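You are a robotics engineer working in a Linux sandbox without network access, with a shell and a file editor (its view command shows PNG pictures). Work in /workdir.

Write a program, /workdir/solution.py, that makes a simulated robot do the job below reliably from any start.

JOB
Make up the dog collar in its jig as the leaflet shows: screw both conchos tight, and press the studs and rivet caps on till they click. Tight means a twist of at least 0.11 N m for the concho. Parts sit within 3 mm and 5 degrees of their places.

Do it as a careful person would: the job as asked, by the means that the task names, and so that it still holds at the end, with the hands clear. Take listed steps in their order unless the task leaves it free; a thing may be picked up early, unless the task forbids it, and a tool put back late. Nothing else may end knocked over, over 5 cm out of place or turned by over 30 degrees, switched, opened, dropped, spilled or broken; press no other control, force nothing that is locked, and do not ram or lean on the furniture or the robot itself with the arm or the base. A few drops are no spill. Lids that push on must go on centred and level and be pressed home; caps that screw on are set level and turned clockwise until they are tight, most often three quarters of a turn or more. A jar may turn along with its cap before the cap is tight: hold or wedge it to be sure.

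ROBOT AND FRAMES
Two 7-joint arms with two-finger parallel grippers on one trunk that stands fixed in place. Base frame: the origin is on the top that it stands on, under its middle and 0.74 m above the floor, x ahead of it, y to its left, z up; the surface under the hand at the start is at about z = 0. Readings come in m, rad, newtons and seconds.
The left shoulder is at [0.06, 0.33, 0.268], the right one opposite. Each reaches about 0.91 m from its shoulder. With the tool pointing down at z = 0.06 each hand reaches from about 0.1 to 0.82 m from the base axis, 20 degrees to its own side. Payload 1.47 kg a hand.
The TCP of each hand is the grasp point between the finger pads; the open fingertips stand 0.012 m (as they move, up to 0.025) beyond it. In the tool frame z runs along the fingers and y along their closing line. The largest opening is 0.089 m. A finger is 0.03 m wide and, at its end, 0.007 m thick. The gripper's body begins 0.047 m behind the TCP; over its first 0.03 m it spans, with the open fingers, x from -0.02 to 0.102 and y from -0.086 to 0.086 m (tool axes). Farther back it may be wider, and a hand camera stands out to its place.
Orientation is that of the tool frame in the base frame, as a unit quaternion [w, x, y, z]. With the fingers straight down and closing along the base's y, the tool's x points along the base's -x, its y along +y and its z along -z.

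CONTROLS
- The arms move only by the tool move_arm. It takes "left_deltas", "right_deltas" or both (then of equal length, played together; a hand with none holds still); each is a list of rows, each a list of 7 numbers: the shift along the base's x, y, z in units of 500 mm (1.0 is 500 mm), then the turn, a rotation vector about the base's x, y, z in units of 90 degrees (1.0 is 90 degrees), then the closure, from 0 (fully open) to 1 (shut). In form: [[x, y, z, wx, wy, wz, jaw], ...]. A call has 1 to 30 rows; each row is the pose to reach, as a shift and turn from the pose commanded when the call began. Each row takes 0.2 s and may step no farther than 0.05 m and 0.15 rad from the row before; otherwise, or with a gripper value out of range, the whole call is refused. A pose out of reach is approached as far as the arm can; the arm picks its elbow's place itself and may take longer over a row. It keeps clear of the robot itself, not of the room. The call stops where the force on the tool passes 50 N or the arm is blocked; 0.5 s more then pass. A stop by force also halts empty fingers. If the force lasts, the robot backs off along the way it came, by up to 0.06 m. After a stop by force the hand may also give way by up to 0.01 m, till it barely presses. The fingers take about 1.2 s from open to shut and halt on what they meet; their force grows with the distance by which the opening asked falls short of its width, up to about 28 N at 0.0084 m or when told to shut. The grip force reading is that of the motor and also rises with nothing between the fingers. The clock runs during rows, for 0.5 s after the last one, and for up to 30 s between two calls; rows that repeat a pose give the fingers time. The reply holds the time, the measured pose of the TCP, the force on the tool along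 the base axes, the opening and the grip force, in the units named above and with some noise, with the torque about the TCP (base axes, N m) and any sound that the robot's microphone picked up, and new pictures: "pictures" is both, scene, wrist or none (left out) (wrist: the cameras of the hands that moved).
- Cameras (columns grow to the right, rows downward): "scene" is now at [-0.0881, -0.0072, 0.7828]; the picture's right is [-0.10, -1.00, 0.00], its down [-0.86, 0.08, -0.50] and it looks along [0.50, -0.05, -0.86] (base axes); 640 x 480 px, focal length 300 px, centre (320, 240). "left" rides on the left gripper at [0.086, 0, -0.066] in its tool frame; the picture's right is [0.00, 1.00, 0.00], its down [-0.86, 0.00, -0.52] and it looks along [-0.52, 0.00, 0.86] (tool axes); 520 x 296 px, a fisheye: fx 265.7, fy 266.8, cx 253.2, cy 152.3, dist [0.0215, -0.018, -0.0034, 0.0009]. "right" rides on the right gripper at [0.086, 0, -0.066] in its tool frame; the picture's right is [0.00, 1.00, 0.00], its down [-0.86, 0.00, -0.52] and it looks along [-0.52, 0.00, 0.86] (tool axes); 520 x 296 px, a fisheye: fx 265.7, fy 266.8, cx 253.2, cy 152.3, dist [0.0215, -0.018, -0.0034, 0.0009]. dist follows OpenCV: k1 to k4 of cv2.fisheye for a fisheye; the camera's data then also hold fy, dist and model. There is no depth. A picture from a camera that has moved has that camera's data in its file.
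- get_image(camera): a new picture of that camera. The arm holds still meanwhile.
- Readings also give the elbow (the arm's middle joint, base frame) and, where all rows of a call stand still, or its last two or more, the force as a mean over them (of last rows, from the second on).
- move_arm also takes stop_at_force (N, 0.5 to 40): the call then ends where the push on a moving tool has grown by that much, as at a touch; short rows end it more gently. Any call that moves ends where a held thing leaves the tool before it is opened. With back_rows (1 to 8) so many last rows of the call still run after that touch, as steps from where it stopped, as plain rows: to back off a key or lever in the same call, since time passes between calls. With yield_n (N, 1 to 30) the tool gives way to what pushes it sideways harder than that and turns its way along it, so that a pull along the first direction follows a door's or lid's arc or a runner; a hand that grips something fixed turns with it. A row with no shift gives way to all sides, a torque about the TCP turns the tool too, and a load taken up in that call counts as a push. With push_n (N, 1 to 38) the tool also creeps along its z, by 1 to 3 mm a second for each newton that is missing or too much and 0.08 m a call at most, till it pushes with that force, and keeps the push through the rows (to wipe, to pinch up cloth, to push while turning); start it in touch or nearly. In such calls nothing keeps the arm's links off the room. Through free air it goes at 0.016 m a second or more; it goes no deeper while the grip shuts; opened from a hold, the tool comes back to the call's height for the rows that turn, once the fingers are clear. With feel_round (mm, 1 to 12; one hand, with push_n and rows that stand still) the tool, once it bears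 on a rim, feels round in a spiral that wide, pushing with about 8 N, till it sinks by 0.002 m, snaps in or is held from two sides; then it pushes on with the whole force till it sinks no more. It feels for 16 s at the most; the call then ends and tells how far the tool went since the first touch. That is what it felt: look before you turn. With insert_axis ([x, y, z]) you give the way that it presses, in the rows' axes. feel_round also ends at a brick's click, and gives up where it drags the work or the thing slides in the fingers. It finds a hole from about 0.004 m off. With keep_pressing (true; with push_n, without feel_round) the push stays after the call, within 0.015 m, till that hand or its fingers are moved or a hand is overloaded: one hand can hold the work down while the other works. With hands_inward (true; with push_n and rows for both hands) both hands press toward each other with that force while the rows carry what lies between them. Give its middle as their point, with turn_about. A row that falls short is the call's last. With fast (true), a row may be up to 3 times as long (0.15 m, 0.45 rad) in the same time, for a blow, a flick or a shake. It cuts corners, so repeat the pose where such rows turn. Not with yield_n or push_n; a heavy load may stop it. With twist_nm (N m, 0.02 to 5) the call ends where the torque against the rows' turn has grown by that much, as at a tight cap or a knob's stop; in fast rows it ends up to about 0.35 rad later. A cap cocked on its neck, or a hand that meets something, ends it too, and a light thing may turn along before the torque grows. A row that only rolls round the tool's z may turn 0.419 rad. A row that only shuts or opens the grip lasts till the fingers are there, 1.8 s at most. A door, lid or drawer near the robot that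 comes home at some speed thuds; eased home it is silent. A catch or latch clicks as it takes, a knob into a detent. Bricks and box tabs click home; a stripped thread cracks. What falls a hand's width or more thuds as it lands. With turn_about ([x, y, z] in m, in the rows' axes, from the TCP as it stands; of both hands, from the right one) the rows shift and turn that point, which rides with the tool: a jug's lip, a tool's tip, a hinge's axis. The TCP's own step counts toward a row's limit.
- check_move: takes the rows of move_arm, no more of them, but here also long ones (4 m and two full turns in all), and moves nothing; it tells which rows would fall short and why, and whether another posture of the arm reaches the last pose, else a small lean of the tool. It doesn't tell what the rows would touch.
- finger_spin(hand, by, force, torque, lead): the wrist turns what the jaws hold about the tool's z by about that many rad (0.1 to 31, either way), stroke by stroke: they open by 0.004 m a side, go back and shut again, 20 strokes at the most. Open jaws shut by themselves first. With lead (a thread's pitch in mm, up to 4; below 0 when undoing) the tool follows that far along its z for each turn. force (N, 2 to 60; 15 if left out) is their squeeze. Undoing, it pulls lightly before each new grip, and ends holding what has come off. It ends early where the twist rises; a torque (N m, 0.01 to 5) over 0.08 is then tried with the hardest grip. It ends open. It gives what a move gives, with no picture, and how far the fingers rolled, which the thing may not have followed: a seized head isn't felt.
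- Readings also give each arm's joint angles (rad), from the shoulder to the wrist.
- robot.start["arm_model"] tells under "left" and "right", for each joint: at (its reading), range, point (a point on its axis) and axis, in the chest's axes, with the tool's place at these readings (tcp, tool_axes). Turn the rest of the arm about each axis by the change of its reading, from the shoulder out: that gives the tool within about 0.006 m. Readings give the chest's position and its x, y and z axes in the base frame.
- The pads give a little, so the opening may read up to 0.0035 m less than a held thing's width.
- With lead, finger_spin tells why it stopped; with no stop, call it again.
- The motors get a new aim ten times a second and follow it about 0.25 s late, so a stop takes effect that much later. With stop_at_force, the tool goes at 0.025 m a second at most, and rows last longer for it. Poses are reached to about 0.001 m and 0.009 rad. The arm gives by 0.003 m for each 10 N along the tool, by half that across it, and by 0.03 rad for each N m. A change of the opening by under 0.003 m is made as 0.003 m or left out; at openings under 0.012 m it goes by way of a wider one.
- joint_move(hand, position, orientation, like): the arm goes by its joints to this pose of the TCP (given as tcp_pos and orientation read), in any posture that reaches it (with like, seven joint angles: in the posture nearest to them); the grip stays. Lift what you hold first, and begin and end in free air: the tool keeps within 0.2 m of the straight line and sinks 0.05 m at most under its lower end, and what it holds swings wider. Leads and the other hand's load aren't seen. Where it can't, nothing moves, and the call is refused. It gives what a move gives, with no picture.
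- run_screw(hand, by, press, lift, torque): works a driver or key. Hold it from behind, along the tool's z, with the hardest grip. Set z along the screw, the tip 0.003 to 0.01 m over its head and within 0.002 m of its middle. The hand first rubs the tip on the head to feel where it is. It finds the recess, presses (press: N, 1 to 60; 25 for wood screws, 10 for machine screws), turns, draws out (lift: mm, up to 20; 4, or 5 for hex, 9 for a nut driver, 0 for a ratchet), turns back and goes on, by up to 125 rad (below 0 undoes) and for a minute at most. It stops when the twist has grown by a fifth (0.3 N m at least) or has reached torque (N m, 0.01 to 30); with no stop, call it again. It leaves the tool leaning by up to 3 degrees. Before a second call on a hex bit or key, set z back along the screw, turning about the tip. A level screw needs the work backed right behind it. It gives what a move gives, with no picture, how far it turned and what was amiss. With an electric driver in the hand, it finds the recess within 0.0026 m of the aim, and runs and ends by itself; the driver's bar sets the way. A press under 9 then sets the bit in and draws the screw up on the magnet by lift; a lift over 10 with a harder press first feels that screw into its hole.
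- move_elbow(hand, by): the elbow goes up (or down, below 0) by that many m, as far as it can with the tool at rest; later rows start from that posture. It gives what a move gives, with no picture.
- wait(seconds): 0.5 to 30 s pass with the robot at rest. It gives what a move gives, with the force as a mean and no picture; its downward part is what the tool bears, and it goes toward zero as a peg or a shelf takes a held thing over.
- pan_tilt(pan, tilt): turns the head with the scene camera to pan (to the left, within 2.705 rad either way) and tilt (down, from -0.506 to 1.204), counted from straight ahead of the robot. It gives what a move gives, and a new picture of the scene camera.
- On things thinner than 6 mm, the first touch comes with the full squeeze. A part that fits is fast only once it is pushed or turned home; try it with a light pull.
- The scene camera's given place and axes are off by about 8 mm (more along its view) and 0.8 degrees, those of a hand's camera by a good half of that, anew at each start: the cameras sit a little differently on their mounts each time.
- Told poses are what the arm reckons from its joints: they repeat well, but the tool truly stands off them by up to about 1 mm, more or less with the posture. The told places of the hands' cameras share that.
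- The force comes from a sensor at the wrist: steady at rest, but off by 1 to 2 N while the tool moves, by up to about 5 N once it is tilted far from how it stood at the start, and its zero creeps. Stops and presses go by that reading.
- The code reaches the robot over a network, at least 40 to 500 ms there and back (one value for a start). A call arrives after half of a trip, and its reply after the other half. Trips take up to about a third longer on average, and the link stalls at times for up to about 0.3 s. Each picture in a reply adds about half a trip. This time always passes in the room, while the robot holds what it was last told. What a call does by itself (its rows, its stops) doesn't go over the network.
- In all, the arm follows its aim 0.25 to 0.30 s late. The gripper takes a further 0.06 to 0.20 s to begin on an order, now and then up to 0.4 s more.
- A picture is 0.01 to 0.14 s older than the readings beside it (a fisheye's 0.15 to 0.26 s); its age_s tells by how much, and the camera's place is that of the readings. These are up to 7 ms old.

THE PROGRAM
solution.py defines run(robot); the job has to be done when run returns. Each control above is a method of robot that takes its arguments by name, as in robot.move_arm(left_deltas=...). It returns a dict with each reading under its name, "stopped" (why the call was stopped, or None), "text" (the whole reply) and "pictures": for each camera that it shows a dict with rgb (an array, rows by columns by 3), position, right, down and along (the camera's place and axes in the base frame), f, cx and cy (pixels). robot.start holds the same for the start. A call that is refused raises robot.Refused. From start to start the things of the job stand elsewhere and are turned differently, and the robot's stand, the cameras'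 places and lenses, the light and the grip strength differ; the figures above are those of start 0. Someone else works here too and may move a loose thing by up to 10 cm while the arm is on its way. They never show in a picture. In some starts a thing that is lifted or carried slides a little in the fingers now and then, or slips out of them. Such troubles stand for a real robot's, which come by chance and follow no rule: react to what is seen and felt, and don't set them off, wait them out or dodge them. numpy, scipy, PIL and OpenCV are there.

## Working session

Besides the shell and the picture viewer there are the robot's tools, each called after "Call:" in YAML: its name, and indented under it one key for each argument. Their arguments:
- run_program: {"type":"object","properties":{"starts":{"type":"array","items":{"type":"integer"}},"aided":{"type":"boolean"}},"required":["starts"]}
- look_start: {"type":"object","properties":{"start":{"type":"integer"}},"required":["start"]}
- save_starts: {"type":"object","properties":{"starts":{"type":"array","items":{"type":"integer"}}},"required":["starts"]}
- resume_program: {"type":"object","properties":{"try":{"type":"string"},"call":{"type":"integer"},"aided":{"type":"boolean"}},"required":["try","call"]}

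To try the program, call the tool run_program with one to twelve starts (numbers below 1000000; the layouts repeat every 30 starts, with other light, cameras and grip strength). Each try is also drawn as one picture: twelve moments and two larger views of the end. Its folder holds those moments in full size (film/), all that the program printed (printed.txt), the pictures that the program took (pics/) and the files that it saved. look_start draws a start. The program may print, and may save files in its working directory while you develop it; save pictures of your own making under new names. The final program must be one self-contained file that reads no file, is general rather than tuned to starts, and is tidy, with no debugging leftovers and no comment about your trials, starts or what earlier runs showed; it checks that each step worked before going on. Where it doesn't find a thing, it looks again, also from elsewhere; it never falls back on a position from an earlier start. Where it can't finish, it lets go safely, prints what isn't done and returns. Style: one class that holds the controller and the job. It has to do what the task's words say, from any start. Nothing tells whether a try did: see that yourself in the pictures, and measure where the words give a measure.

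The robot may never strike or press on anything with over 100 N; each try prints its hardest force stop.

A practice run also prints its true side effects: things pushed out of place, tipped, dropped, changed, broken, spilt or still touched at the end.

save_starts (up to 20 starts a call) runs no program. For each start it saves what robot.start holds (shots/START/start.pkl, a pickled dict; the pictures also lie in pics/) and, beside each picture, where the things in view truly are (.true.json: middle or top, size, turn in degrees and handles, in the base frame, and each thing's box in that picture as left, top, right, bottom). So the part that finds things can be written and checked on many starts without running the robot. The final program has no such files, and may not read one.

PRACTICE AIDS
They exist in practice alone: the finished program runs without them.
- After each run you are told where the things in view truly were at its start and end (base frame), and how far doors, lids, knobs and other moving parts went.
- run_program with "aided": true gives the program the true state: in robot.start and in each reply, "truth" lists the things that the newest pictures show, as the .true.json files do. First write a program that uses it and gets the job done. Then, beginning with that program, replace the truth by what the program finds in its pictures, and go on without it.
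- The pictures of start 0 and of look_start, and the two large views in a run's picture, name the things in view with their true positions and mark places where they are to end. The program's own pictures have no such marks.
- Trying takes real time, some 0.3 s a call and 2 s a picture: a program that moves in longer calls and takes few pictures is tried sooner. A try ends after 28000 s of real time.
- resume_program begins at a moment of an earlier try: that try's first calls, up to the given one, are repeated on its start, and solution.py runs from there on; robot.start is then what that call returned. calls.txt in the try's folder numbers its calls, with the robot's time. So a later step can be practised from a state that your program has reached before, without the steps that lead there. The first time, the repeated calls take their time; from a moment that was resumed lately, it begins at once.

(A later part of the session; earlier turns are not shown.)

```bash
cd /workdir; sed -n 520,900p dev/core.py
```

```text
    pose, _ = max((fit_drawings([flat.look], views, start, 3 * flat.sway) for start in starts), key=lambda fit: fit[1])
    slides = pose + np.outer(np.arange(-70, 71), np.r_[frame(pose)[:, 1], 0, 0, 0])
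    scores = sum(match(view, placed(flat.look.segments, slides), 1.0, flat.look.tone, 1.0)[0] for view in views)
    pose, quality = fit_drawings([flat.look], views, slides[np.argmax(scores)], 2 * flat.sway)
    for top in grounds(pose[:3], prisms) + flat.thickness:
        if np.abs(placed(flat.look.rim, pose)[..., 2] - top).max() < 2:
            pose = np.array([*pose[:2], top, pose[3], 0, 0])
    lowest = min(placed(flat.look.rim[:, 0] - flat.thickness * UP, pose), key=lambda point: point[2])
    pose[2] += max(grounds(lowest, prisms)[0] - lowest[2], 0)
    return pose, quality


def fit_mount(model, views, board):
    """The error of a hand camera's mount, and the board's pose, from views of the racked board.

    The first four views differ by a turn of the wrist alone.
    """
    shifts = []
    steps = np.arange(-42, 43, 2.0)
    candidates = lattice(steps, steps, [-12, -8, -4, 0, 4, 8, 12], [0], [0], [0])
    for view in views[:4]:
        segments, weights = as_seen(model, board, view)
        near = weights > 0.45

        def score(changes):
            return match(view, placed(segments[near], board + changes), 1.0, model.tone, 1.5)[0]

        shifts.append(climb(score, candidates[np.argmax(scan(score, candidates))], [2, 2, 3, 0.015, 0, 0], 8))
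    shifts = np.array(shifts)
    system = np.vstack([np.c_[-view.axes, np.eye(3)[:, :2]] for view in views[:4]])
    offsets = np.linalg.lstsq(system, shifts[:, :3].ravel(), rcond=None)[0]
    board = board + [*offsets[3:], 0, np.median(shifts[:, 3]), 0, 0]
    seen = [(view, *as_seen(model, board, view)) for view in views]
    moves = np.eye(6)[[0, 1, 3]]

    def tally(errors, blur):
        total = 0
        for view, segments, _ in seen:
            points = placed(segments, board + errors[:, 6:] @ moves)
            local = ((points - view.origin) @ view.axes).reshape(len(errors), -1, 3) - errors[:, None, :3]
            points = (local @ rotation(errors[:, 3:6]) @ view.axes.T + view.origin).reshape(points.shape)
            total = total + match(view, points, 1.0, model.tone, blur)
        return total

    spread = np.array([1.5, 1.5, 1.5, 0.01, 0.01, 0.01, 1.5, 1.5, 0.005])
    best = climb(lambda errors: tally(errors, 1.5)[0], np.r_[offsets[:3], np.zeros(6)], spread, 20)
    best = climb(lambda errors: tally(errors, 0.5)[0], best, spread / 3, 25)
    found, visible = tally(best[None], 0.5)[:, 0]
    return best[:6], board + best[6:] @ moves, found / (visible + 2)


def part_match(kind, views, poses, blur, count=16):
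    """Score and quality of a turned thing at poses (middle, axis)."""
    total = 0
    for view in views:
        outline, spots = contour(kind, poses[:, :3], unit(poses[:, 3:]), view.origin, count)
        total = total + match(view, *outline, None, blur)
        if spots[1].size:
            total = total + match(view, *spots, 'bright', blur)
    found, visible = total
    return (found - 0.25 * visible) / len(views), found / (visible + 5)


def fit_part(kind, views, guess, reach, floors, trials=5):
    """The turned thing of a kind that best fits the views near a guess, resting on one of the floors."""
    resting = np.radians(RESTING_TILTS[kind])
    axes = np.vstack([tilted(tilt, np.linspace(0, 2 * np.pi, 1 + int(18 * np.sin(tilt)), endpoint=False))
                      for tilt in np.r_[resting, np.radians(LEANING_TILTS[kind])]])
    steps = np.arange(-reach, reach + 1, 2.0)
    grid = lattice(guess[0] + steps, guess[1] + steps, floors, np.arange(len(axes)))
    axes = axes[grid[:, 3].astype(int)]
    starts = np.c_[grid[:, :2], grid[:, 2] + extent(kind, axes, -UP), axes]

    def score(poses, blur, count=16):
        axis = unit(poses[:, 3:])
        afloat = np.abs((poses[:, 2] - extent(kind, axis, -UP))[:, None] - floors).min(1)
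        leaning = np.abs(np.arccos(axis[:, 2:]) - resting).min(1)
        return (part_match(kind, views, poses, blur, count)[0] - 2 * np.maximum(afloat - 0.5, 0) ** 2
                - 4 * np.minimum(leaning / 0.15, 1) - 20 * (np.linalg.norm(poses[:, 3:], axis=1) - 1) ** 2)

    scores, found = scan(lambda poses: score(poses, 1.0, 10), starts), []
    for _ in range(trials):
        start = starts[np.argmax(scores)]
        scores[(axes @ start[3:] > 0.85) & (np.linalg.norm(starts[:, :3] - start[:3], axis=1) < 5)] = -np.inf
        found.append(climb(lambda poses: score(poses, 0.6), start, [1, 1, 0.5, 0.1, 0.1, 0.06], 7, 50))
    found = np.array(found)
    scores = score(found, 0.4)
    best = climb(lambda poses: score(poses, 0.4), found[np.argmax(scores)], [0.3, 0.3, 0.3, 0.04, 0.04, 0.04], 7, 80)
    rival = np.max(scores[unit(found[:, 3:]) @ unit(best[3:]) < 0.85], initial=0)
    part = SimpleNamespace(kind=kind, centre=best[:3], axis=unit(best[3:]), score=scores.max(),
                           doubt=rival / max(scores.max(), 1))
    part.quality = part_match(kind, views, best[None], 0.4)[1][0] * (filling(part, views) if kind in TINTS else 1)
    heights = floors + extent(kind, part.axis, -UP)
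    part.centre = at_height(part.centre, heights[np.argmin(np.abs(heights - part.centre[2]))])
    return part


def merit(part):
    return part.quality * np.sqrt(max(part.score, 0))


def skin(part, trim, share):
    """Points on a turned part, between ends trimmed by so much, at a share of its radius."""
    height, radius, _, _ = np.array(PROFILES[part.kind], float).T
    levels = np.linspace(height[0] + trim + 0.01, height[-1] - 2 * trim - 0.01, 7)
    rings = [circle(0, share * np.interp(level, height, radius), 16)[:, 0] + level * UP for level in levels]
    return part.centre + Rotation.align_vectors([part.axis], [UP])[0].apply(np.vstack(rings))


def filling(part, views):
    """How much of a turned part's body shows its colour, or how well an upright stud's tip shines."""
    body = skin(part, 1, 0.8)
    found, visible = np.sum([[sample(plane, project(view, body)).sum()
                              for plane in (likeness(view, part.kind), view.clear)] for view in views], 0)
    tip = part.centre + PROFILES['stud'][-1][0] * part.axis + lattice([-0.8, 0, 0.8], [-0.8, 0, 0.8], [0])
    shine = np.mean([sample(glints(view), project(view, tip)).max() for view in views])
    return max(found / (visible + 2), min(1.3 * shine, 0.7) * (part.kind == 'stud' and part.axis[2] > 0.9))


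def peaks(strength, least, spacing):
    return (strength == cv2.dilate(strength, np.ones((spacing, spacing)))) & (strength > least)


def find_rough(score, xs, ys, yaws, z=0.0, pitch=0.0):
    """The best pose in a range, and its score."""
    poses = lattice(xs, ys, [z], yaws, [0], [pitch])
    pose = climb(score, poses[np.argmax(scan(score, poses))], [4, 4, 0, 0.02, 0, 0])
    return pose, score(pose[None])[0]


class CollarMaker:
    """Works with one hand at a time; a step that goes wrong raises RuntimeError and is tried afresh."""

    def __init__(self, robot):
        self.robot = robot
        self.faults = (RuntimeError, ValueError, robot.Refused)
        self.state = robot.start
        self.arms = robot.start['arm_model']
        self.chest = np.array(robot.start['chest position']) * 1000
        self.hand, self.aim, self.opening = None, None, FULL_OPENING
        self.mounts = {hand: np.zeros(6) for hand in HANDS}
        self.board = self.leaflet = self.grip = None
        self.strap = make_flat('strap', 0)
        self.flats = [self.strap, make_flat('plate', 0)]
        self.flats += [make_flat('rosette' if letter == 'B' else 'tab', y) for y, letter, _ in POSTS if letter in 'BC']
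        self.posts = [SimpleNamespace(name=f'{FASTENERS[letter][0]} on post {number}', kind=FASTENERS[letter][0],
                                      seat=STRAP_TOP + FASTENERS[letter][1], place=(COLLAR[0], COLLAR[1] + y, tip),
                                      letter=letter, covered=False, done=False)
                      for number, (y, letter, tip) in enumerate(POSTS, 1)]
        self.parts, self.spools, self.troubles, self.barred = [], [], [], []
        self.clicked, self.setbacks = False, 0
        self.random = np.random.default_rng(0)

    # Readings and kinematics

    def pose(self):
        w, x, y, z = self.state[self.hand + '_orientation']
        return np.array(self.state[self.hand + '_tcp_pos']) * 1000, Rotation.from_quat([x, y, z, w]).as_matrix()

    def joints(self, hand):
        return np.array(self.state[hand + '_joint angles'])

    def width(self):
        return self.state[self.hand + '_width'] * 1000

    def force(self):
        return np.array(self.state[self.hand + '_wrist_force'])

    def wrist_side(self):
        """The sign that the wrist's bend has to keep, or 0: it doesn't flip over with a part in the fingers."""
        return np.sign(self.joints(self.hand)[5]) if self.grip else 0

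    def give(self):
        """How far the TCP yields to each newton, as a matrix."""
        tcp, _, points, hinges = self.kinematics(self.hand, self.joints(self.hand)[None])
        levers = np.cross(hinges[0], tcp - points[0])
        return levers.T @ levers * JOINT_COMPLIANCE + np.eye(3) * TOOL_COMPLIANCE

    def shoulder(self, hand):
        return self.chest + np.array(self.arms[hand]['point'][0]) * 1000

    def kinematics(self, hand, postures):
        """TCP, tool axes, and each joint's point and axis for a stack of postures."""
        arm = self.arms[hand]
        turn = np.tile(np.eye(3), (len(postures), 1, 1))
        shift = np.tile(self.chest, (len(postures), 1))
        points, axes = [], []
        for point, axis, angle in zip(np.array(arm['point']) * 1000, np.array(arm['axis']), (postures - arm['at']).T):
            points.append(turn @ point + shift)
            axes.append(turn @ axis)
            turn = turn @ rotation(np.outer(angle, axis))
            shift = points[-1] - turn @ point
        tcp = turn @ (np.array(arm['tcp']) * 1000) + shift
        return tcp, turn @ np.array(arm['tool_axes']).T, np.stack(points, 1), np.stack(axes, 1)

    def solve(self, hand, positions, axes, seeds):
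        """Postures for a stack of poses, the elbow as upright as the joint limits allow; NaN if none."""
        low, high = (np.array(self.arms[hand]['range']) + np.outer(JOINT_MARGINS, [1, -1])).T
        postures = np.array(seeds, float)
        for step in range(30):
            tcp, tool, points, hinges = self.kinematics(hand, postures)
            error = np.c_[(positions - tcp) / 300, Rotation.from_matrix(axes @ tool.swapaxes(1, 2)).as_rotvec()]
            jacobian = np.concatenate([np.cross(hinges, tcp[:, None] - points) / 300, hinges], 2)
            beyond = np.clip(postures, low, high) - postures
            pull, stiffness = beyond.copy(), (beyond != 0) + 1e-4
            if step < 24:
                pull[:, 2] -= 2e-3 * postures[:, 2]
                stiffness[:, 2] += 2e-3
            change = np.linalg.solve(jacobian @ jacobian.swapaxes(1, 2) + stiffness[:, None] * np.eye(7),
                                     jacobian @ error[..., None] + pull[..., None])[..., 0]
            postures += change * np.minimum(1, 0.4 / (np.abs(change).max(1, keepdims=True) + 1e-9))
        postures[(np.abs(error).max(1) > 5e-3) | (np.abs(beyond).max(1) > 0.01)] = np.nan
        return postures

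    def postures(self, hand, positions, axes):
        """The handiest posture for each pose, from which the hand can also rise, and how awkward it is."""
        positions, axes = np.asarray(positions, float), np.asarray(axes, float)
        reach = positions - 240 * axes[:, :, 2] - self.shoulder(hand)
        bearing = np.arctan2(reach[:, 1], reach[:, 0]) * self.arms[hand]['axis'][0][2]
        best, cost = np.full((len(positions), 7), np.nan), np.full(len(positions), np.inf)
        prisms, side = self.obstacles(), self.wrist_side()
        for swing, roll, bend in (seed for seed in ARM_SEEDS if side * seed[2] >= 0):
            todo = np.flatnonzero(cost > 0.6 if bend > 0 or side else np.isinf(cost) & (apart(reach, 0 * UP) < 260))
            if not len(todo):
                break
            seeds = np.tile([0.0, 0.1, swing, 2.3, roll, bend, 0.0], (len(todo), 1))
            seeds[:, 0] = bearing[todo] - swing
            _, tool, _, hinges = self.kinematics(hand, seeds)
            seeds[:, 6] = np.arctan2(np.sum(np.cross(tool[:, :, 1], axes[todo, :, 1]) * hinges[:, 6], 1),
                                     np.sum(tool[:, :, 1] * axes[todo, :, 1], 1))
            found = self.solve(hand, positions[todo], axes[todo], seeds)
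            awkward = (2 * np.abs(found[:, 2]) + 0.3 * np.abs(found[:, 4]) + 2 * np.maximum(1.2 - found[:, 3], 0)
                       + 7 * np.clip(1 - found[:, 5] / 0.2, 0, 1) + 4 * np.maximum(np.abs(found[:, 6]) - 2.7, 0))
            awkward += sum(5 * (np.abs(found - posture)[:, :6].max(1) < 0.3) for posture in self.barred)
            better = (awkward < cost[todo]) & (np.abs(found[:, 2]) < ELBOW_SWING) & (side * found[:, 5] >= 0)
            if better.any():
                risen = self.solve(hand, positions[todo[better]] + HOVER, axes[todo[better]], found[better])
                gap = self.forearm_gap(hand, found[better], prisms)
                free = (gap > 8) & np.isfinite(risen[:, 0])
                awkward[better] += np.where(free, 0.05 * np.maximum(35 - gap, 0), np.inf)
                better &= awkward < cost[todo]
            best[todo[better]], cost[todo[better]] = found[better], awkward[better]
        return best, cost

    def forearm_gap(self, hand, postures, prisms):
        """Room between the forearm and the prisms, the head's column or the other arm's base."""
        tcp, _, points, _ = self.kinematics(hand, postures)
        forearm = np.linspace(points[:, 5], (points[:, 3] + points[:, 5]) / 2, 5, axis=1)
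        links = np.concatenate([forearm, (0.7 * points[:, 5] + 0.3 * tcp)[:, None]], 1)
        other = HANDS[hand == HANDS[0]]
        outward = links - self.shoulder(other)
        from_base = np.hypot(apart(outward, 0 * UP), np.maximum(outward[..., 2], 0))
        own = np.minimum(apart(links, self.chest) - 120, from_base - PARKED_RADIUS[other])
        return np.minimum(clearance(forearm, np.full(5, 60.0), prisms), own.min(1))

    def choose(self, positions, axes, costs):
        """The hand, the index and the posture of the best of some poses, given their costs for each hand.

        After setbacks, chance has a say, so that what failed is not done the same way again.
        """
        best = (np.inf,)
        for hand in sorted(costs, key=lambda hand: hand != self.hand):
            cost = costs[hand] + self.random.exponential(0.01 + 0.4 * self.setbacks, len(positions))
            cost += 1.5 * (hand != self.hand)
            order = np.argsort(cost)[:480]
            for batch in np.array_split(order, 1 + len(order) // 80):
                batch = batch[cost[batch] < best[0] - 0.3]
                if not len(batch):
                    break
                postures, awkward = self.postures(hand, positions[batch], axes[batch])
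                total = cost[batch] + 2 * awkward + 0.3 * np.abs(np.nan_to_num(postures) - self.joints(hand)).max(1)
                if total.min() < best[0]:
                    best = total.min(), hand, batch[total.argmin()], postures[total.argmin()]
        if not np.isfinite(best[0]):
            raise RuntimeError('no hand can get there')
        return best[1:]

    # What is where

    def fixed_obstacles(self):
        """The table, the robot's own bases, the leaflet and the jig."""
        prisms = [[(0, 0, 0, 2000, 2000, 0, 0), (10, 0, 0, 0, 0, 38, 800)],
                  [(*self.shoulder(hand)[:2], 0, 0, 0, 65, 330) for hand in HANDS]]
        if self.board is not None:
            card = [(114 + 159 * share, 0, 0, 120, 222, 0, 265 * (share + 1 / 16)) for share in np.arange(16) / 16]
            jig = FIXTURES + [(x, y, 0, length, width, 0, top) for x, y, length, width, top in BLOCKS + RESTS]
            jig += [(*post.place[:2], 0, 0, 0, 2.5, post.place[2]) for post in self.posts]
            jig += [(*post.place[:2], 0, 0, 0, PROFILES[post.kind][1][1], post.seat - 2 * PROFILES[post.kind][0][0])
                    for post in self.posts if post.covered]
            prisms += [placed_prisms(card, self.leaflet * [1, 1, 1, 1, 0, 0]), placed_prisms(jig, self.board)]
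        return np.vstack(prisms)

    def obstacles(self, *left_out, bench=True):
        left_out = [id(thing) for thing in (*left_out, self.grip and self.grip.thing)]
        prisms = [self.fixed_obstacles()]
        if self.board is not None:
            prisms += [placed_prisms(SURROUNDINGS, self.board)] * bench
            prisms += [placed_prisms(flat.prisms, flat.pose) for flat in self.flats if id(flat) not in left_out]
        return np.vstack(prisms + [footprint(part) for part in self.parts + self.spools if id(part) not in left_out])

    def on_board(self, place):
        """The pose of a place on the board."""
        return np.r_[placed(place, self.board), self.board[3], 0, 0]

    # Moves

    def command(self, control, **arguments):
        self.state = getattr(self.robot, control)(**arguments)
        self.clicked |= 'snap' in self.state['text']
        if self.grip and ('left the tool' in (self.state['stopped'] or '') or self.width() < 4):
            self.aim = self.pose()
            self.let_go()
            raise RuntimeError('the part slipped out of the fingers')
        return not self.state['stopped'] and 'out of reach' not in self.state['text']

    def move(self, position=None, axes=None, opening=None, speed=120.0, hold=0, **options):
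        """Go straight to a pose; tells whether the move ran to its end."""
        start, start_axes = self.aim
        position = start if position is None else np.asarray(position, float)
        axes = start_axes if axes is None else axes
        if opening is not None:
            self.opening = float(np.clip(opening, 0, FULL_OPENING))
        shift = position - start
        turn = Rotation.from_matrix(axes @ start_axes.T).as_rotvec()
        count = int(np.clip(np.ceil(max(np.linalg.norm(shift) / (0.2 * speed), np.linalg.norm(turn) / 0.12)), 1, 24))
        rows = [[*(shift * share / 500), *(turn * share / (np.pi / 2)), 1 - self.opening / FULL_OPENING]
                for share in np.minimum(np.arange(1, count + hold + 1) / count, 1)]
        done = self.command('move_arm', **{self.hand + '_deltas': np.array(rows).tolist()}, **options)
        self.aim = (position, axes) if done else self.pose()
        if 'push_n' in options:
            self.aim = at_height(position, (self.pose()[0] - self.give() @ self.force())[2]), axes
        elif 'as much as was asked' in self.state['text']:
            self.aim = start + unit(shift) * (unit(shift) @ (self.pose()[0] - start)), axes
        return done

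    def steer(self, position, axes=None, **options):
        """Move on to a place, allowing for the error with which the last one was reached."""
        return self.move(position + np.clip(self.aim[0] - self.pose()[0], -1, 1) * [0.7, 0.7, 0], axes, **options)

    def lower(self, position, **options):
        """Go down through what should be free air, ready to stop at a touch."""
        if not self.move(position, speed=25, stop_at_force=10, **options):
            raise RuntimeError('something is in the way of the hand')

    def rise(self, height):
        position = self.aim[0]
        if position[2] < height:
            self.move(at_height(position, height))

    def take_over(self, hand):
        self.hand = hand
        self.aim, self.opening = self.pose(), self.width()

    def travel(self, hand, position, axes, like):
        """Go to a pose in free air, in a posture like the given one."""
        if hand != self.hand:
            if self.hand:
                self.park()
            self.take_over(hand)
            self.pass_through(PARKING[hand][:-1])
        posture = self.solve(hand, position[None], axes[None], [like])[0]
        if np.isnan(posture).any():
            raise RuntimeError(f'out of the reach of the {hand} arm')
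        stations, refused = self.stations(posture), []
        for _ in range(5):
            stations[0] = self.joints(hand)
            legs = self.route(stations, refused)
            if not legs:
                break
            try:
                for leg in legs:
                    self.swing(leg)
                self.aim = position, axes
                return
            except self.robot.Refused:
                refused += [leg[[0, -1]], [self.joints(hand), leg[-1]]]
        self.barred.append(posture)
        raise RuntimeError(f'no clear route for the {hand} arm')

    def route(self, stations, refused):
        """The legs of the shortest clear way from the first station to the second, each a run of postures.
```

```bash
cd /workdir; sed -n 900,1310p dev/core.py
```

```text
        """The legs of the shortest clear way from the first station to the second, each a run of postures.

        A leg is checked when a way would use it, and pays a toll if it is tight. Where the forearm rolls over
        or the hand swings wide, the arm may dip on a way of its own, so such legs are best made high up.
        """
        prisms = self.obstacles()

        def gap(postures):
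            tcp, tool, _, _ = self.kinematics(self.hand, postures)
            gaps = [hand_gap(tcp, tool, self.width(), prisms), self.forearm_gap(self.hand, postures, prisms)]
            if self.grip:
                gaps.append(clearance(tcp[:, None] + self.grip.load @ tool.swapaxes(1, 2), 3.0, prisms))
            return np.min(gaps)

        def toll(leg):
            room, path = gap(leg), self.kinematics(self.hand, leg)[0]
            if room < min(3, margin) or any(np.abs(leg[[0, -1]] - ends).max() < 0.2 for ends in refused):
                return np.inf
            rolls, low = np.ptp(leg[:, 4]) > 0.8, path[[0, -1], 2].min() < 125
            return 20 * (room < margin) + 12 * (low and (rolls or bow(path) > 100)) + 6 * (rolls and bow(path) > BOW)

        margin, checked = min(12.0, gap(stations[:2]) - 2), set()
        lengths = 0.6 + np.linalg.norm(stations[:, None] - stations, axis=2)
        while True:
            onward, stops = dijkstra(lengths, indices=1, return_predecessors=True)[1], [0]
            while onward[stops[-1]] >= 0:
                stops.append(onward[stops[-1]])
            legs = {(a, b): np.linspace(stations[a], stations[b], 8 + int(14 * np.abs(stations[b] - stations[a]).max()))
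                    for a, b in zip(stops, stops[1:])}
            if checked.issuperset(legs):
                return list(legs.values())
            for a, b in set(legs) - checked:
                lengths[a, b] = lengths[b, a] = lengths[a, b] + toll(legs[a, b])
                checked |= {(a, b), (b, a)}

    def stations(self, posture):
        """The present posture, another one, and raised or tucked postures that a route between them may pass."""
        ends = np.array([self.joints(self.hand), posture])
        seeds = np.vstack([ends, ends.mean(0)])
        places, tools, _, _ = self.kinematics(self.hand, seeds)
        outward = (places - self.shoulder(self.hand)) * [1, 1, 0]
        raised = [places + 45 * UP, np.maximum(places, [-np.inf, -np.inf, 140])]
        for height, reach, limit in ((130, 680, 900), (200, 560, 350), (300, 480, 330)):
            moved = places - outward + unit(outward) * np.clip(apart(outward, 0 * UP), 300, reach)[:, None]
            raised.append(np.clip(moved, [-np.inf, -np.inf, height], [limit, np.inf, np.inf]))
        found = self.solve(self.hand, np.vstack(raised), np.vstack([tools] * 5), np.vstack([seeds] * 5))
        bearings = np.arctan2(outward[:2, 1], outward[:2, 0]) * self.arms[self.hand]['axis'][0][2]
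        tucked = lattice([0.2, 0.6], [-0.7], [0], [2.85], [0], [1.0], ends[:, 6])
        folded = [(bearing, -0.65, 0, 2.95, 0, 0.6, roll) for bearing, roll in zip(bearings, ends[:, 6])]
        others = np.vstack([found[np.abs(found[:, 2]) < ELBOW_SWING], tucked, folded])
        return np.vstack([ends, others[self.wrist_side() * others[:, 5] >= 0]])

    def swing(self, postures):
        """Follow a straight run of postures by the joints, in halves where the hand's path bows far out."""
        path, axes, _, _ = self.kinematics(self.hand, postures)
        if bow(path) > BOW:
            self.swing(postures[:len(postures) // 2 + 1])
            self.swing(postures[len(postures) // 2:])
            return
        x, y, z, w = Rotation.from_matrix(axes[-1]).as_quat().tolist()
        done = self.command('joint_move', hand=self.hand, position=(path[-1] / 1000).tolist(),
                            orientation=[w, x, y, z], like=postures[-1].tolist())
        self.aim = self.pose()
        if not done:
            raise RuntimeError(f'the {self.hand} arm was stopped on its way')

    def pass_through(self, stations):
        for angles in stations:
            posture = np.array([*angles, np.clip(self.joints(self.hand)[6], -2.4, 2.4)])
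            position, axes, _, _ = self.kinematics(self.hand, posture[None])
            self.travel(self.hand, position[0], axes[0], posture)

    def park(self):
        self.pass_through(PARKING[self.hand])
        self.hand = None

    # Looking

    def photograph(self, position=None, opening=None):
        self.move(position, opening=opening, hold=1, pictures='wrist')
        pictures = self.state['pictures']
        if self.hand not in pictures:
            self.command('get_image', camera=self.hand)
        return hand_view(self.state['pictures'][self.hand], self.pose()[0], self.width(), self.mounts[self.hand])

    def shoot(self, hand, position, heading):
        """A picture from a given place."""
        axes = tool_axes(heading)
        self.travel(hand, position, axes, self.choose(position[None], axes[None], {hand: 0})[2])
        return self.photograph(opening=FULL_OPENING)

    def look_at(self, point, count, views=(), height=68):
        """The given views and so many more of a point, each from a new side."""
        grid = lattice(np.arange(12) * np.pi / 6, [-35, 0, 35], [-50, 0, 50], [0])
        axes = tool_axes(grid[:, 0])
        positions = at_height(point, max(point[2], 12) + height) + (axes @ grid[:, 1:, None])[..., 0]
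        sights = unit(positions + axes @ CAMERA_AXES @ CAMERA_OFFSET - point)
        prisms = self.obstacles()
        others = prisms[[beside(point, prism) > 3 for prism in prisms]]
        hidden = np.maximum(9 - clearance(point + sights[:, None] * np.arange(15, 150, 8)[:, None], 1e-3, others), 0)
        base = np.where(hand_gap(positions, axes, FULL_OPENING, prisms) > 10, 0.4 * hidden, np.inf)
        views = list(views)
        for _ in range(count):
            alike = np.max([sights @ unit(view.origin - point) for view in views] + [np.full(len(base), 0.7)], 0)
            cost = base - 6 * np.arccos(np.minimum(alike, 1))
            hand, best, posture = self.choose(positions, axes, dict.fromkeys(HANDS, cost))
            self.travel(hand, positions[best], axes[best], posture)
            views.append(self.photograph(opening=FULL_OPENING))
        return views

    def overview(self):
        """Park both hands and find the board and the leaflet with the head's camera."""
        for hand in HANDS:
            self.take_over(hand)
            x, y, z = self.aim[0]
            self.move([min(x, 330), y, max(z, 330)], speed=200)
        for hand in HANDS:
            self.take_over(hand)
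            self.park()
        rim, strap = rectangle(0, 0, *BOARD_SIZE, BOARD_TOP, 25), self.strap.look.rim[::3] + self.strap.rack
        for pan, tilt in self.random.normal((0, 1.1), (0.2, 0.03), (4, 2)) if self.setbacks else [(0, 1.1)]:
            self.command('pan_tilt', pan=float(pan), tilt=float(min(tilt, 1.2)))
            view = make_view(self.state['pictures']['scene'])
            yaws = np.arange(-0.3, 0.31, 0.04)
            board, plainness = find_rough(
                lambda poses: cover(view, rim, poses, 'board', 16) + cover(view, strap, poses, 'strap', 14)
                - cover(view, strap, poses, 'board', 14), np.arange(160, 520, 8), np.arange(-280, 280, 8), yaws)
            if plainness > 0.6:
                self.board = board
                self.leaflet, _ = find_rough(lambda poses: cover(view, leaflet_card().rim, poses, 'paper', 14),
                                             board[0] + np.arange(130, 400, 8), board[1] + np.arange(-240, 240, 8),
                                             yaws, pitch=-np.arctan2(265, 159))
                for flat in self.flats:
                    flat.pose = self.on_board(flat.rack)
                return
        raise RuntimeError('the jig is not to be seen')

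    def sweep(self, hand, across):
        """Pictures from the middle of the board to beyond its end on a hand's side, and one back into its lee."""
        side, views = np.sign(self.shoulder(hand)[1]), []
        for number, along in enumerate((-10, 100, 210, 320, 430, 370)):
            position = placed([across - 40 * (number % 2), side * along, 150], self.board)
            try:
                views.append(self.shoot(hand, position, self.board[3] + side * np.pi * (0.5 if number == 5 else -0.5)))
            except self.faults as setback:
                print(f'A view is left out: {setback}.')
        return views

    def survey(self):
        """Calibrate both hands' cameras on the jig, and find everything on and around it."""
        self.overview()
        plate = self.flats[1]
        racked = joined((wood(), 0), (self.strap.look, self.strap.rack), (plate.look, plate.rack))
        seen = []
        for hand in HANDS:
            side = np.sign(self.shoulder(hand)[1])
            position = placed([25, 20 * side, 150], self.board)
            x, y, _ = position - self.shoulder(hand)
            views = [self.shoot(hand, position, np.arctan2(y, x) + side * turn) for turn in (2.4, 0.8, -0.8, -2.4)]
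            views += self.sweep(hand, 70)
            for view in views:
                aim_view(view, np.zeros(6))
            self.mounts[hand], board, quality = fit_mount(racked, views[:7], self.board)
            if quality < 0.7:
                raise RuntimeError(f'the {hand} camera does not show the jig as expected')
            self.leaflet[:2] += (board - self.board)[:2]
            self.board = board
            for flat in self.flats:
                flat.pose = self.on_board(flat.rack)
            seen += [aim_view(view, self.mounts[hand]) for view in views]
        rim = placed(leaflet_card().rim[:, 0], self.leaflet)
        seen.sort(key=lambda view: -sample(view.clear, project(view, rim)).sum())
        self.leaflet, _ = fit_drawings([leaflet_card()], seen[:7], self.leaflet, [6, 14, 0, 0.015, 0, 0])
        self.find_spools(seen)
        self.take_stock(seen, placed([50, 0, 0], self.board), (240, 480))
        return True

    def find_spools(self, views):
        """Note the spools that the views show, by the rings of their tops."""
        rings = np.vstack([circle(0, 18.5, 16), circle(0, 7, 8)])
        steps, spools = np.arange(-170, 171, 3), []
        for view in views:
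            tops = lattice(view.origin[0] + steps, view.origin[1] + steps, [44])
            strength = scan(lambda batch: match(view, rings + batch[:, None, None], 1 / len(rings), None, 1.2)[0], tops)
            view.cache.clear()
            for top in tops[peaks(strength.reshape(len(steps), -1), 0.55, 9).ravel()]:
                if beside(top, placed_prisms(FIXTURES, self.board)[0]) > 15 and all(
                        apart(top, spool.centre) > 25 for spool in spools):
                    showing = self.showing(views, top, self.fixed_obstacles(), 65)
                    spool = fit_part('spool', showing, top, 2, np.zeros(1), 1)
                    if spool.quality > 0.75:
                        spools.append(spool)
        self.spools = spools + [old for old in self.spools if all(apart(old.centre, new.centre) > 45 for new in spools)]

    @staticmethod
    def showing(views, point, prisms, reach):
        """Close-ups from the nearest views that show a point."""
        views = sorted(views, key=lambda view: np.linalg.norm(view.origin - point))
        views = [view for view in views if in_sight(view, point[None], prisms)[0]][:5] or views[:1]
        return [closeup(view, point, reach) for view in views]

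    def take_stock(self, views, middle, reach, least=0.17):
        """Replace what is known of the small parts in a rectangle by what the views show there."""
        outside = [(np.abs(part.centre - middle)[:2] > reach).any() for part in self.parts]
        spots = [(0, part.centre, part.kind, view) for part in compress(self.parts, np.logical_not(outside))
                 for view in views if part.quality > 0.3]
        self.parts = list(compress(self.parts, outside))
        prisms = self.obstacles(bench=False)
        xs, ys = (middle[axis] + np.arange(-reach[axis] - 30, reach[axis] + 30, 1.5) for axis in (0, 1))
        plan = lattice(xs, ys, [7]).reshape(len(xs), len(ys), 3)
        board, collar = placed_prisms(FIXTURES[:2], self.board)
        on_strap = beside(plan, placed_prisms(self.strap.prisms, self.strap.pose)[0]) < -2
        plan[..., 2] += np.where(on_strap, self.strap.pose[2], BOARD_TOP * (beside(plan, board) < 4))
        within = (np.abs(plan - middle)[..., :2] <= np.add(reach, 4)).all(-1) & (on_strap | (beside(plan, collar) > 2))
        shines = [sample(glints(view), project(view, plan + 11 * UP)) for view in views]
        agreed = sum(shine > 0.15 for shine in shines) > 1
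        for view, shine in zip(views, shines):
            pixels, near = project(view, plan), within & (np.linalg.norm(plan - view.origin, axis=-1) < 330)
            cues = [('stud', 0.14 * shine * agreed, 0.03)]
            for kind in ('cap', 'concho', 'stud'):
                alike = cv2.morphologyEx(sample(likeness(view, kind), pixels), cv2.MORPH_CLOSE, np.ones((3, 3)))
                solid = cv2.morphologyEx(alike, cv2.MORPH_OPEN, np.ones((4, 4)), anchor=(1, 1))
                cues.append((kind, smooth(solid, 0.42 * PROFILES[kind][1][1]) - smooth(alike, 13), 0.14))
            for kind, strength, threshold in cues:
                found = near & peaks(strength, threshold, 7)
                if found.any():
                    found[found] = (in_sight(view, plan[found], prisms)
                                    & (clearance(plan[found][:, None] - 5 * UP, 0, prisms) > 3.5))
                    spots += [(*spot, kind, view) for spot in zip(strength[found], plan[found])]
            view.cache.clear()
        tried = []
        for _, point, kind, view in sorted(spots, key=lambda spot: -spot[0]):
            unsure = [part for part in self.parts if part.quality < (0.3 if part.kind == kind else 0.45)]
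            prisms = self.obstacles(*unsure, bench=False)
            if (all(apart(point, other) > 5 for other, sort in tried if sort == kind)
                    and in_sight(view, point[None], prisms)[0]):
                tried.append((point, kind))
                self.try_part(kind, self.showing(views, point, prisms, 36), point, least)

    def try_part(self, kind, views, point, least):
        """Note a part of a kind near a point if it fits the views, and fits better than what was seen there.

        It can't lie inside another thing, and the brass plate must not pass for a brass cap.
        """
        prisms, plate = self.obstacles(*self.parts, bench=False), self.flats[1]
        floors = grounds(point, prisms)
        part = fit_part(kind, views, point, 4, floors)
        if part.quality > 0.12 and apart(part.centre, point) > 4:
            part = max(part, fit_part(kind, views, part.centre, 2, floors), key=merit)
        least += 0.27 * (kind == 'cap' and beside(part.centre, placed_prisms(plate.prisms, plate.pose)[0]) < 6)
        rivals = [min(beside(part.centre, footprint(other)), beside(other.centre, footprint(part))) < 3
                  for other in self.parts]
        if (part.quality > least and clearance(part.centre[None], 0, prisms) > 1
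                and all(merit(part) > merit(other) for other in compress(self.parts, rivals))):
            self.parts = [*compress(self.parts, np.logical_not(rivals)), part]

    def examine(self, part):
        """Look closely at a part, wherever it is now, until its pose is plain."""
        place, views = part.centre, []
        for count in (3, 1, 1):
            views = self.look_at(place, count, views)
            if self.setbacks:
                self.find_spools(views)
            self.take_stock(views, place, (45, 45))
            found = [other for other in self.parts if other.kind == part.kind and apart(other.centre, place) < 45]
            if not found:
                self.take_stock(self.look_at(place, 3, height=150), place, (140, 140))
                raise RuntimeError(f'the {part.kind} is not where it was expected')
            part = min(found, key=lambda other: apart(other.centre, place))
            if part.doubt < 0.72 and part.quality > 0.3 and apart(part.centre, place) < 25:
                break
            place = part.centre
        return part

    def register(self, views):
        """Find the board anew in views taken near the collar."""
        if self.strap.done:
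            models = [joined((wood(), 0), (drawing('bright', self.strap.look.rim, 1.7), self.strap.seat))]
        else:
            models = [wood(), drawing('red', rectangle(COLLAR[0], -25, 19, 250, 16.5, 10), 4)]
        for spread in (1, 5):
            board, quality = fit_drawings(models, views, self.board, np.array([1.5, 1.5, 0.6, 0.005, 0, 0]) * spread)
            if quality > 0.5:
                self.board = board * [1, 1, 0, 1, 0, 0]
                for flat in self.flats:
                    if flat.done:
                        flat.pose = self.on_board(flat.seat)
                return
        raise RuntimeError('the jig is not where it was')

    def find_flat(self, flat):
        """Search for a flat part around where it was last, and look at it from three sides."""
        others = np.array([other.pose for other in self.flats if other is not flat])
        steps, turns = np.arange(-130, 131, 4), np.unique(np.arange(-16, 16) * 4 * flat.sway[3])
        for _ in range(2):
            views = self.look_at(flat.pose[:3], 2, height=150)
            flat.pose, _ = find_rough(
                lambda poses: sum(cover(view, flat.look.rim[::3], poses, flat.name, 6) for view in views)
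                * (apart(poses[:, None], others).min(1) > 12),
                flat.pose[0] + steps, flat.pose[1] + steps, flat.pose[3] + turns, z=20)
            views += self.look_at(flat.pose[:3], 3)
            flat.pose, quality = fit_fallen(flat, views, flat.pose, self.obstacles(flat))
            if quality > 0.7:
                return views
        raise RuntimeError(f'the {flat.name} is not to be seen')

    # Holding

    def close_on(self, position, axes, width, opening, touch=False):
        """Come down round a thing, if need be till the fingertips touch its support, and shut the fingers on it."""
        self.clicked = False
        self.move(position + HOVER, axes, opening, hold=6)
        self.lower(position + 13 * UP, hold=2)
        self.steer(position - 1.2 * touch * UP, axes, speed=15, hold=1, stop_at_force=7)
        if self.pose()[0][2] > position[2] + 2.5:
            raise RuntimeError('the fingers met something on their way down')
        for squeeze in [width - 6] * touch + [0]:
            self.move(opening=squeeze)
            if not -4 < self.width() - width < 3:
                self.move(opening=opening, hold=2)
                raise RuntimeError('the fingers did not close on the part as planned')

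    def let_go(self):
        """Open the fingers a little; what they held is taken to lie below them."""
        grip, self.grip = self.grip, None
        position, axes = self.pose()
        centre = position + axes @ grip.centre
        floor = grounds(centre, self.fixed_obstacles())[-1]
        if hasattr(grip.thing, 'kind'):
            grip.thing.centre, grip.thing.axis = at_height(centre, floor + 8), axes @ grip.axis
        else:
            turned = Rotation.from_matrix(axes @ grip.frame).as_euler('ZXY')
            grip.thing.pose = np.r_[centre[:2], min(centre[2] - 2.5, floor + 10), turned[0], 0, 0]
        self.move(opening=grip.width + grip.margin, hold=3)

    def feel_onto(self, position, axes, above, entered):
        """Lower what is held over its post, trying round about until the TCP gets below a height.

        A part that has clicked, or that pulls when it is lifted, is on its post as well.
        """
        idle = self.force()[2]
        for x, y in SEARCH:
            target = position + axes @ [x, y, 0]
            if not self.steer(at_height(target, above), axes, speed=25, stop_at_force=6):
                raise RuntimeError('something is in the way over the post')
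            self.steer(target, axes, speed=5, stop_at_force=4.5)
            landed = self.aim[0]
            if self.pose()[0][2] < entered or self.clicked:
                return True
            self.move(at_height(landed, max(above, landed[2] + 2)), hold=2)
            if self.force()[2] < idle - 1.3:
                self.move(landed, speed=10, stop_at_force=6)
                return True
        return False

    # Flat parts

    def plan_flat(self, flat):
        """The best grip on a flat part: one that takes it to its seat, or else one that frees it from a lean."""
        way, hold, aside, margin, tilt, turn = lattice(
            np.arange(len(flat.grips)), np.arange(len(HOLDS)), [0, -1.5, 1.5], [9, 5], [1, 0], flat.turns).T
        heading, span, along = flat.grips[way.astype(int)].T
        offset, sink, lean = HOLDS[hold.astype(int)].T
        axes = frame(flat.pose * np.c_[np.ones((len(tilt), 4)), tilt, tilt]) @ tool_axes(heading, lean)
        frames = axes.swapaxes(1, 2) @ frame(flat.pose)
        skew = np.abs(frames[:, 1, 2])
        width = span * np.sqrt(1 - skew ** 2) + flat.thickness * skew
        pads = np.c_[offset, aside, fingertip(width) - sink - skew * span / 2 + (15 - np.abs(offset)) * np.abs(lean)]
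        centres = pads - (frames @ np.c_[0 * along, along, 0 * along - flat.thickness][..., None])[..., 0]
        positions = flat.pose[:3] - (axes @ centres[..., None])[..., 0]
        seats = self.on_board(flat.seat) + np.outer(turn, np.eye(6)[3])
        seat_axes = frame(seats) @ frames.swapaxes(1, 2)
        targets = seats[:, :3] - (seat_axes @ centres[..., None])[..., 0] + np.outer(np.maximum(sink, 0) + 1, UP)
        prisms = self.obstacles(flat)
        gap = np.minimum(hand_gap(positions, axes, width + margin, prisms), hand_gap(positions, axes, width, prisms))
        seat_gap = np.where(skew < 0.07, hand_gap(targets, seat_axes, width + 7, prisms), 0)
        swivel = np.abs(np.angle(np.exp(1j * (seats[:, 3] - flat.pose[3]))))
        cost = (2 * (2.5 - sink) + 0.4 * (9 - margin) + 2 * np.maximum(4 - gap, 0) + 2 * np.maximum(4 - seat_gap, 0)
                + swivel + 0.04 * np.abs(along - flat.grips[0, 2]) + 0.4 * np.abs(offset) + np.abs(aside) + 10 * skew
                + 0.2 * (1 - tilt) + 10 * (seat_gap < 1) + 20 * np.maximum(1 - gap, 0) + 0.2 * np.abs(lean) * span)
        likely = np.argsort(np.where(gap > 0.2, cost, np.inf))[:min(400, np.sum(gap > 0.2))]
        hand, best, posture = self.choose(positions[likely], axes[likely], {
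            hand: cost[likely] + np.minimum(2 * self.postures(hand, targets[likely], seat_axes[likely])[1], 30)
            for hand in HANDS})
        best = likely[best]
        grip = SimpleNamespace(thing=flat, width=width[best], margin=margin[best], sink=sink[best], turn=turn[best],
                               heading=heading[best], lean=lean[best], centre=centres[best], frame=frames[best],
                               direct=seat_gap[best] >= 1)
        grip.load = grip.centre + (flat.look.rim[:, 0] - flat.thickness * UP) @ grip.frame.T
        return hand, posture, grip

    def take_flat(self, flat):
        hand, posture, grip = self.plan_flat(flat)

        def tool_pose():
            axes = frame(flat.pose) @ grip.frame.T
            return flat.pose[:3] - axes @ grip.centre, axes

        position, axes = tool_pose()
        self.travel(hand, position + HOVER, axes, posture)
        view = self.photograph(opening=FULL_OPENING)
        pose, quality = fit_drawings([flat.look], [view], flat.pose, flat.sway * [1.5, 1.5, 0, 1, 0, 0])
        if quality < (0.45 if self.setbacks else 0.6):
            raise RuntimeError(f'the {flat.name} has been moved')
        flat.pose = pose
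        position, axes = tool_pose()
        self.close_on(position, axes, grip.width, grip.width + grip.margin, touch=bool(grip.lean))
        grip.centre = (flat.pose[:3] - self.pose()[0]) @ axes * [1, 0, 1]
        self.grip = grip
        self.move(position + 8 * UP, speed=30)
        self.move(position + max(48 - flat.pose[2], 20) * UP)
```

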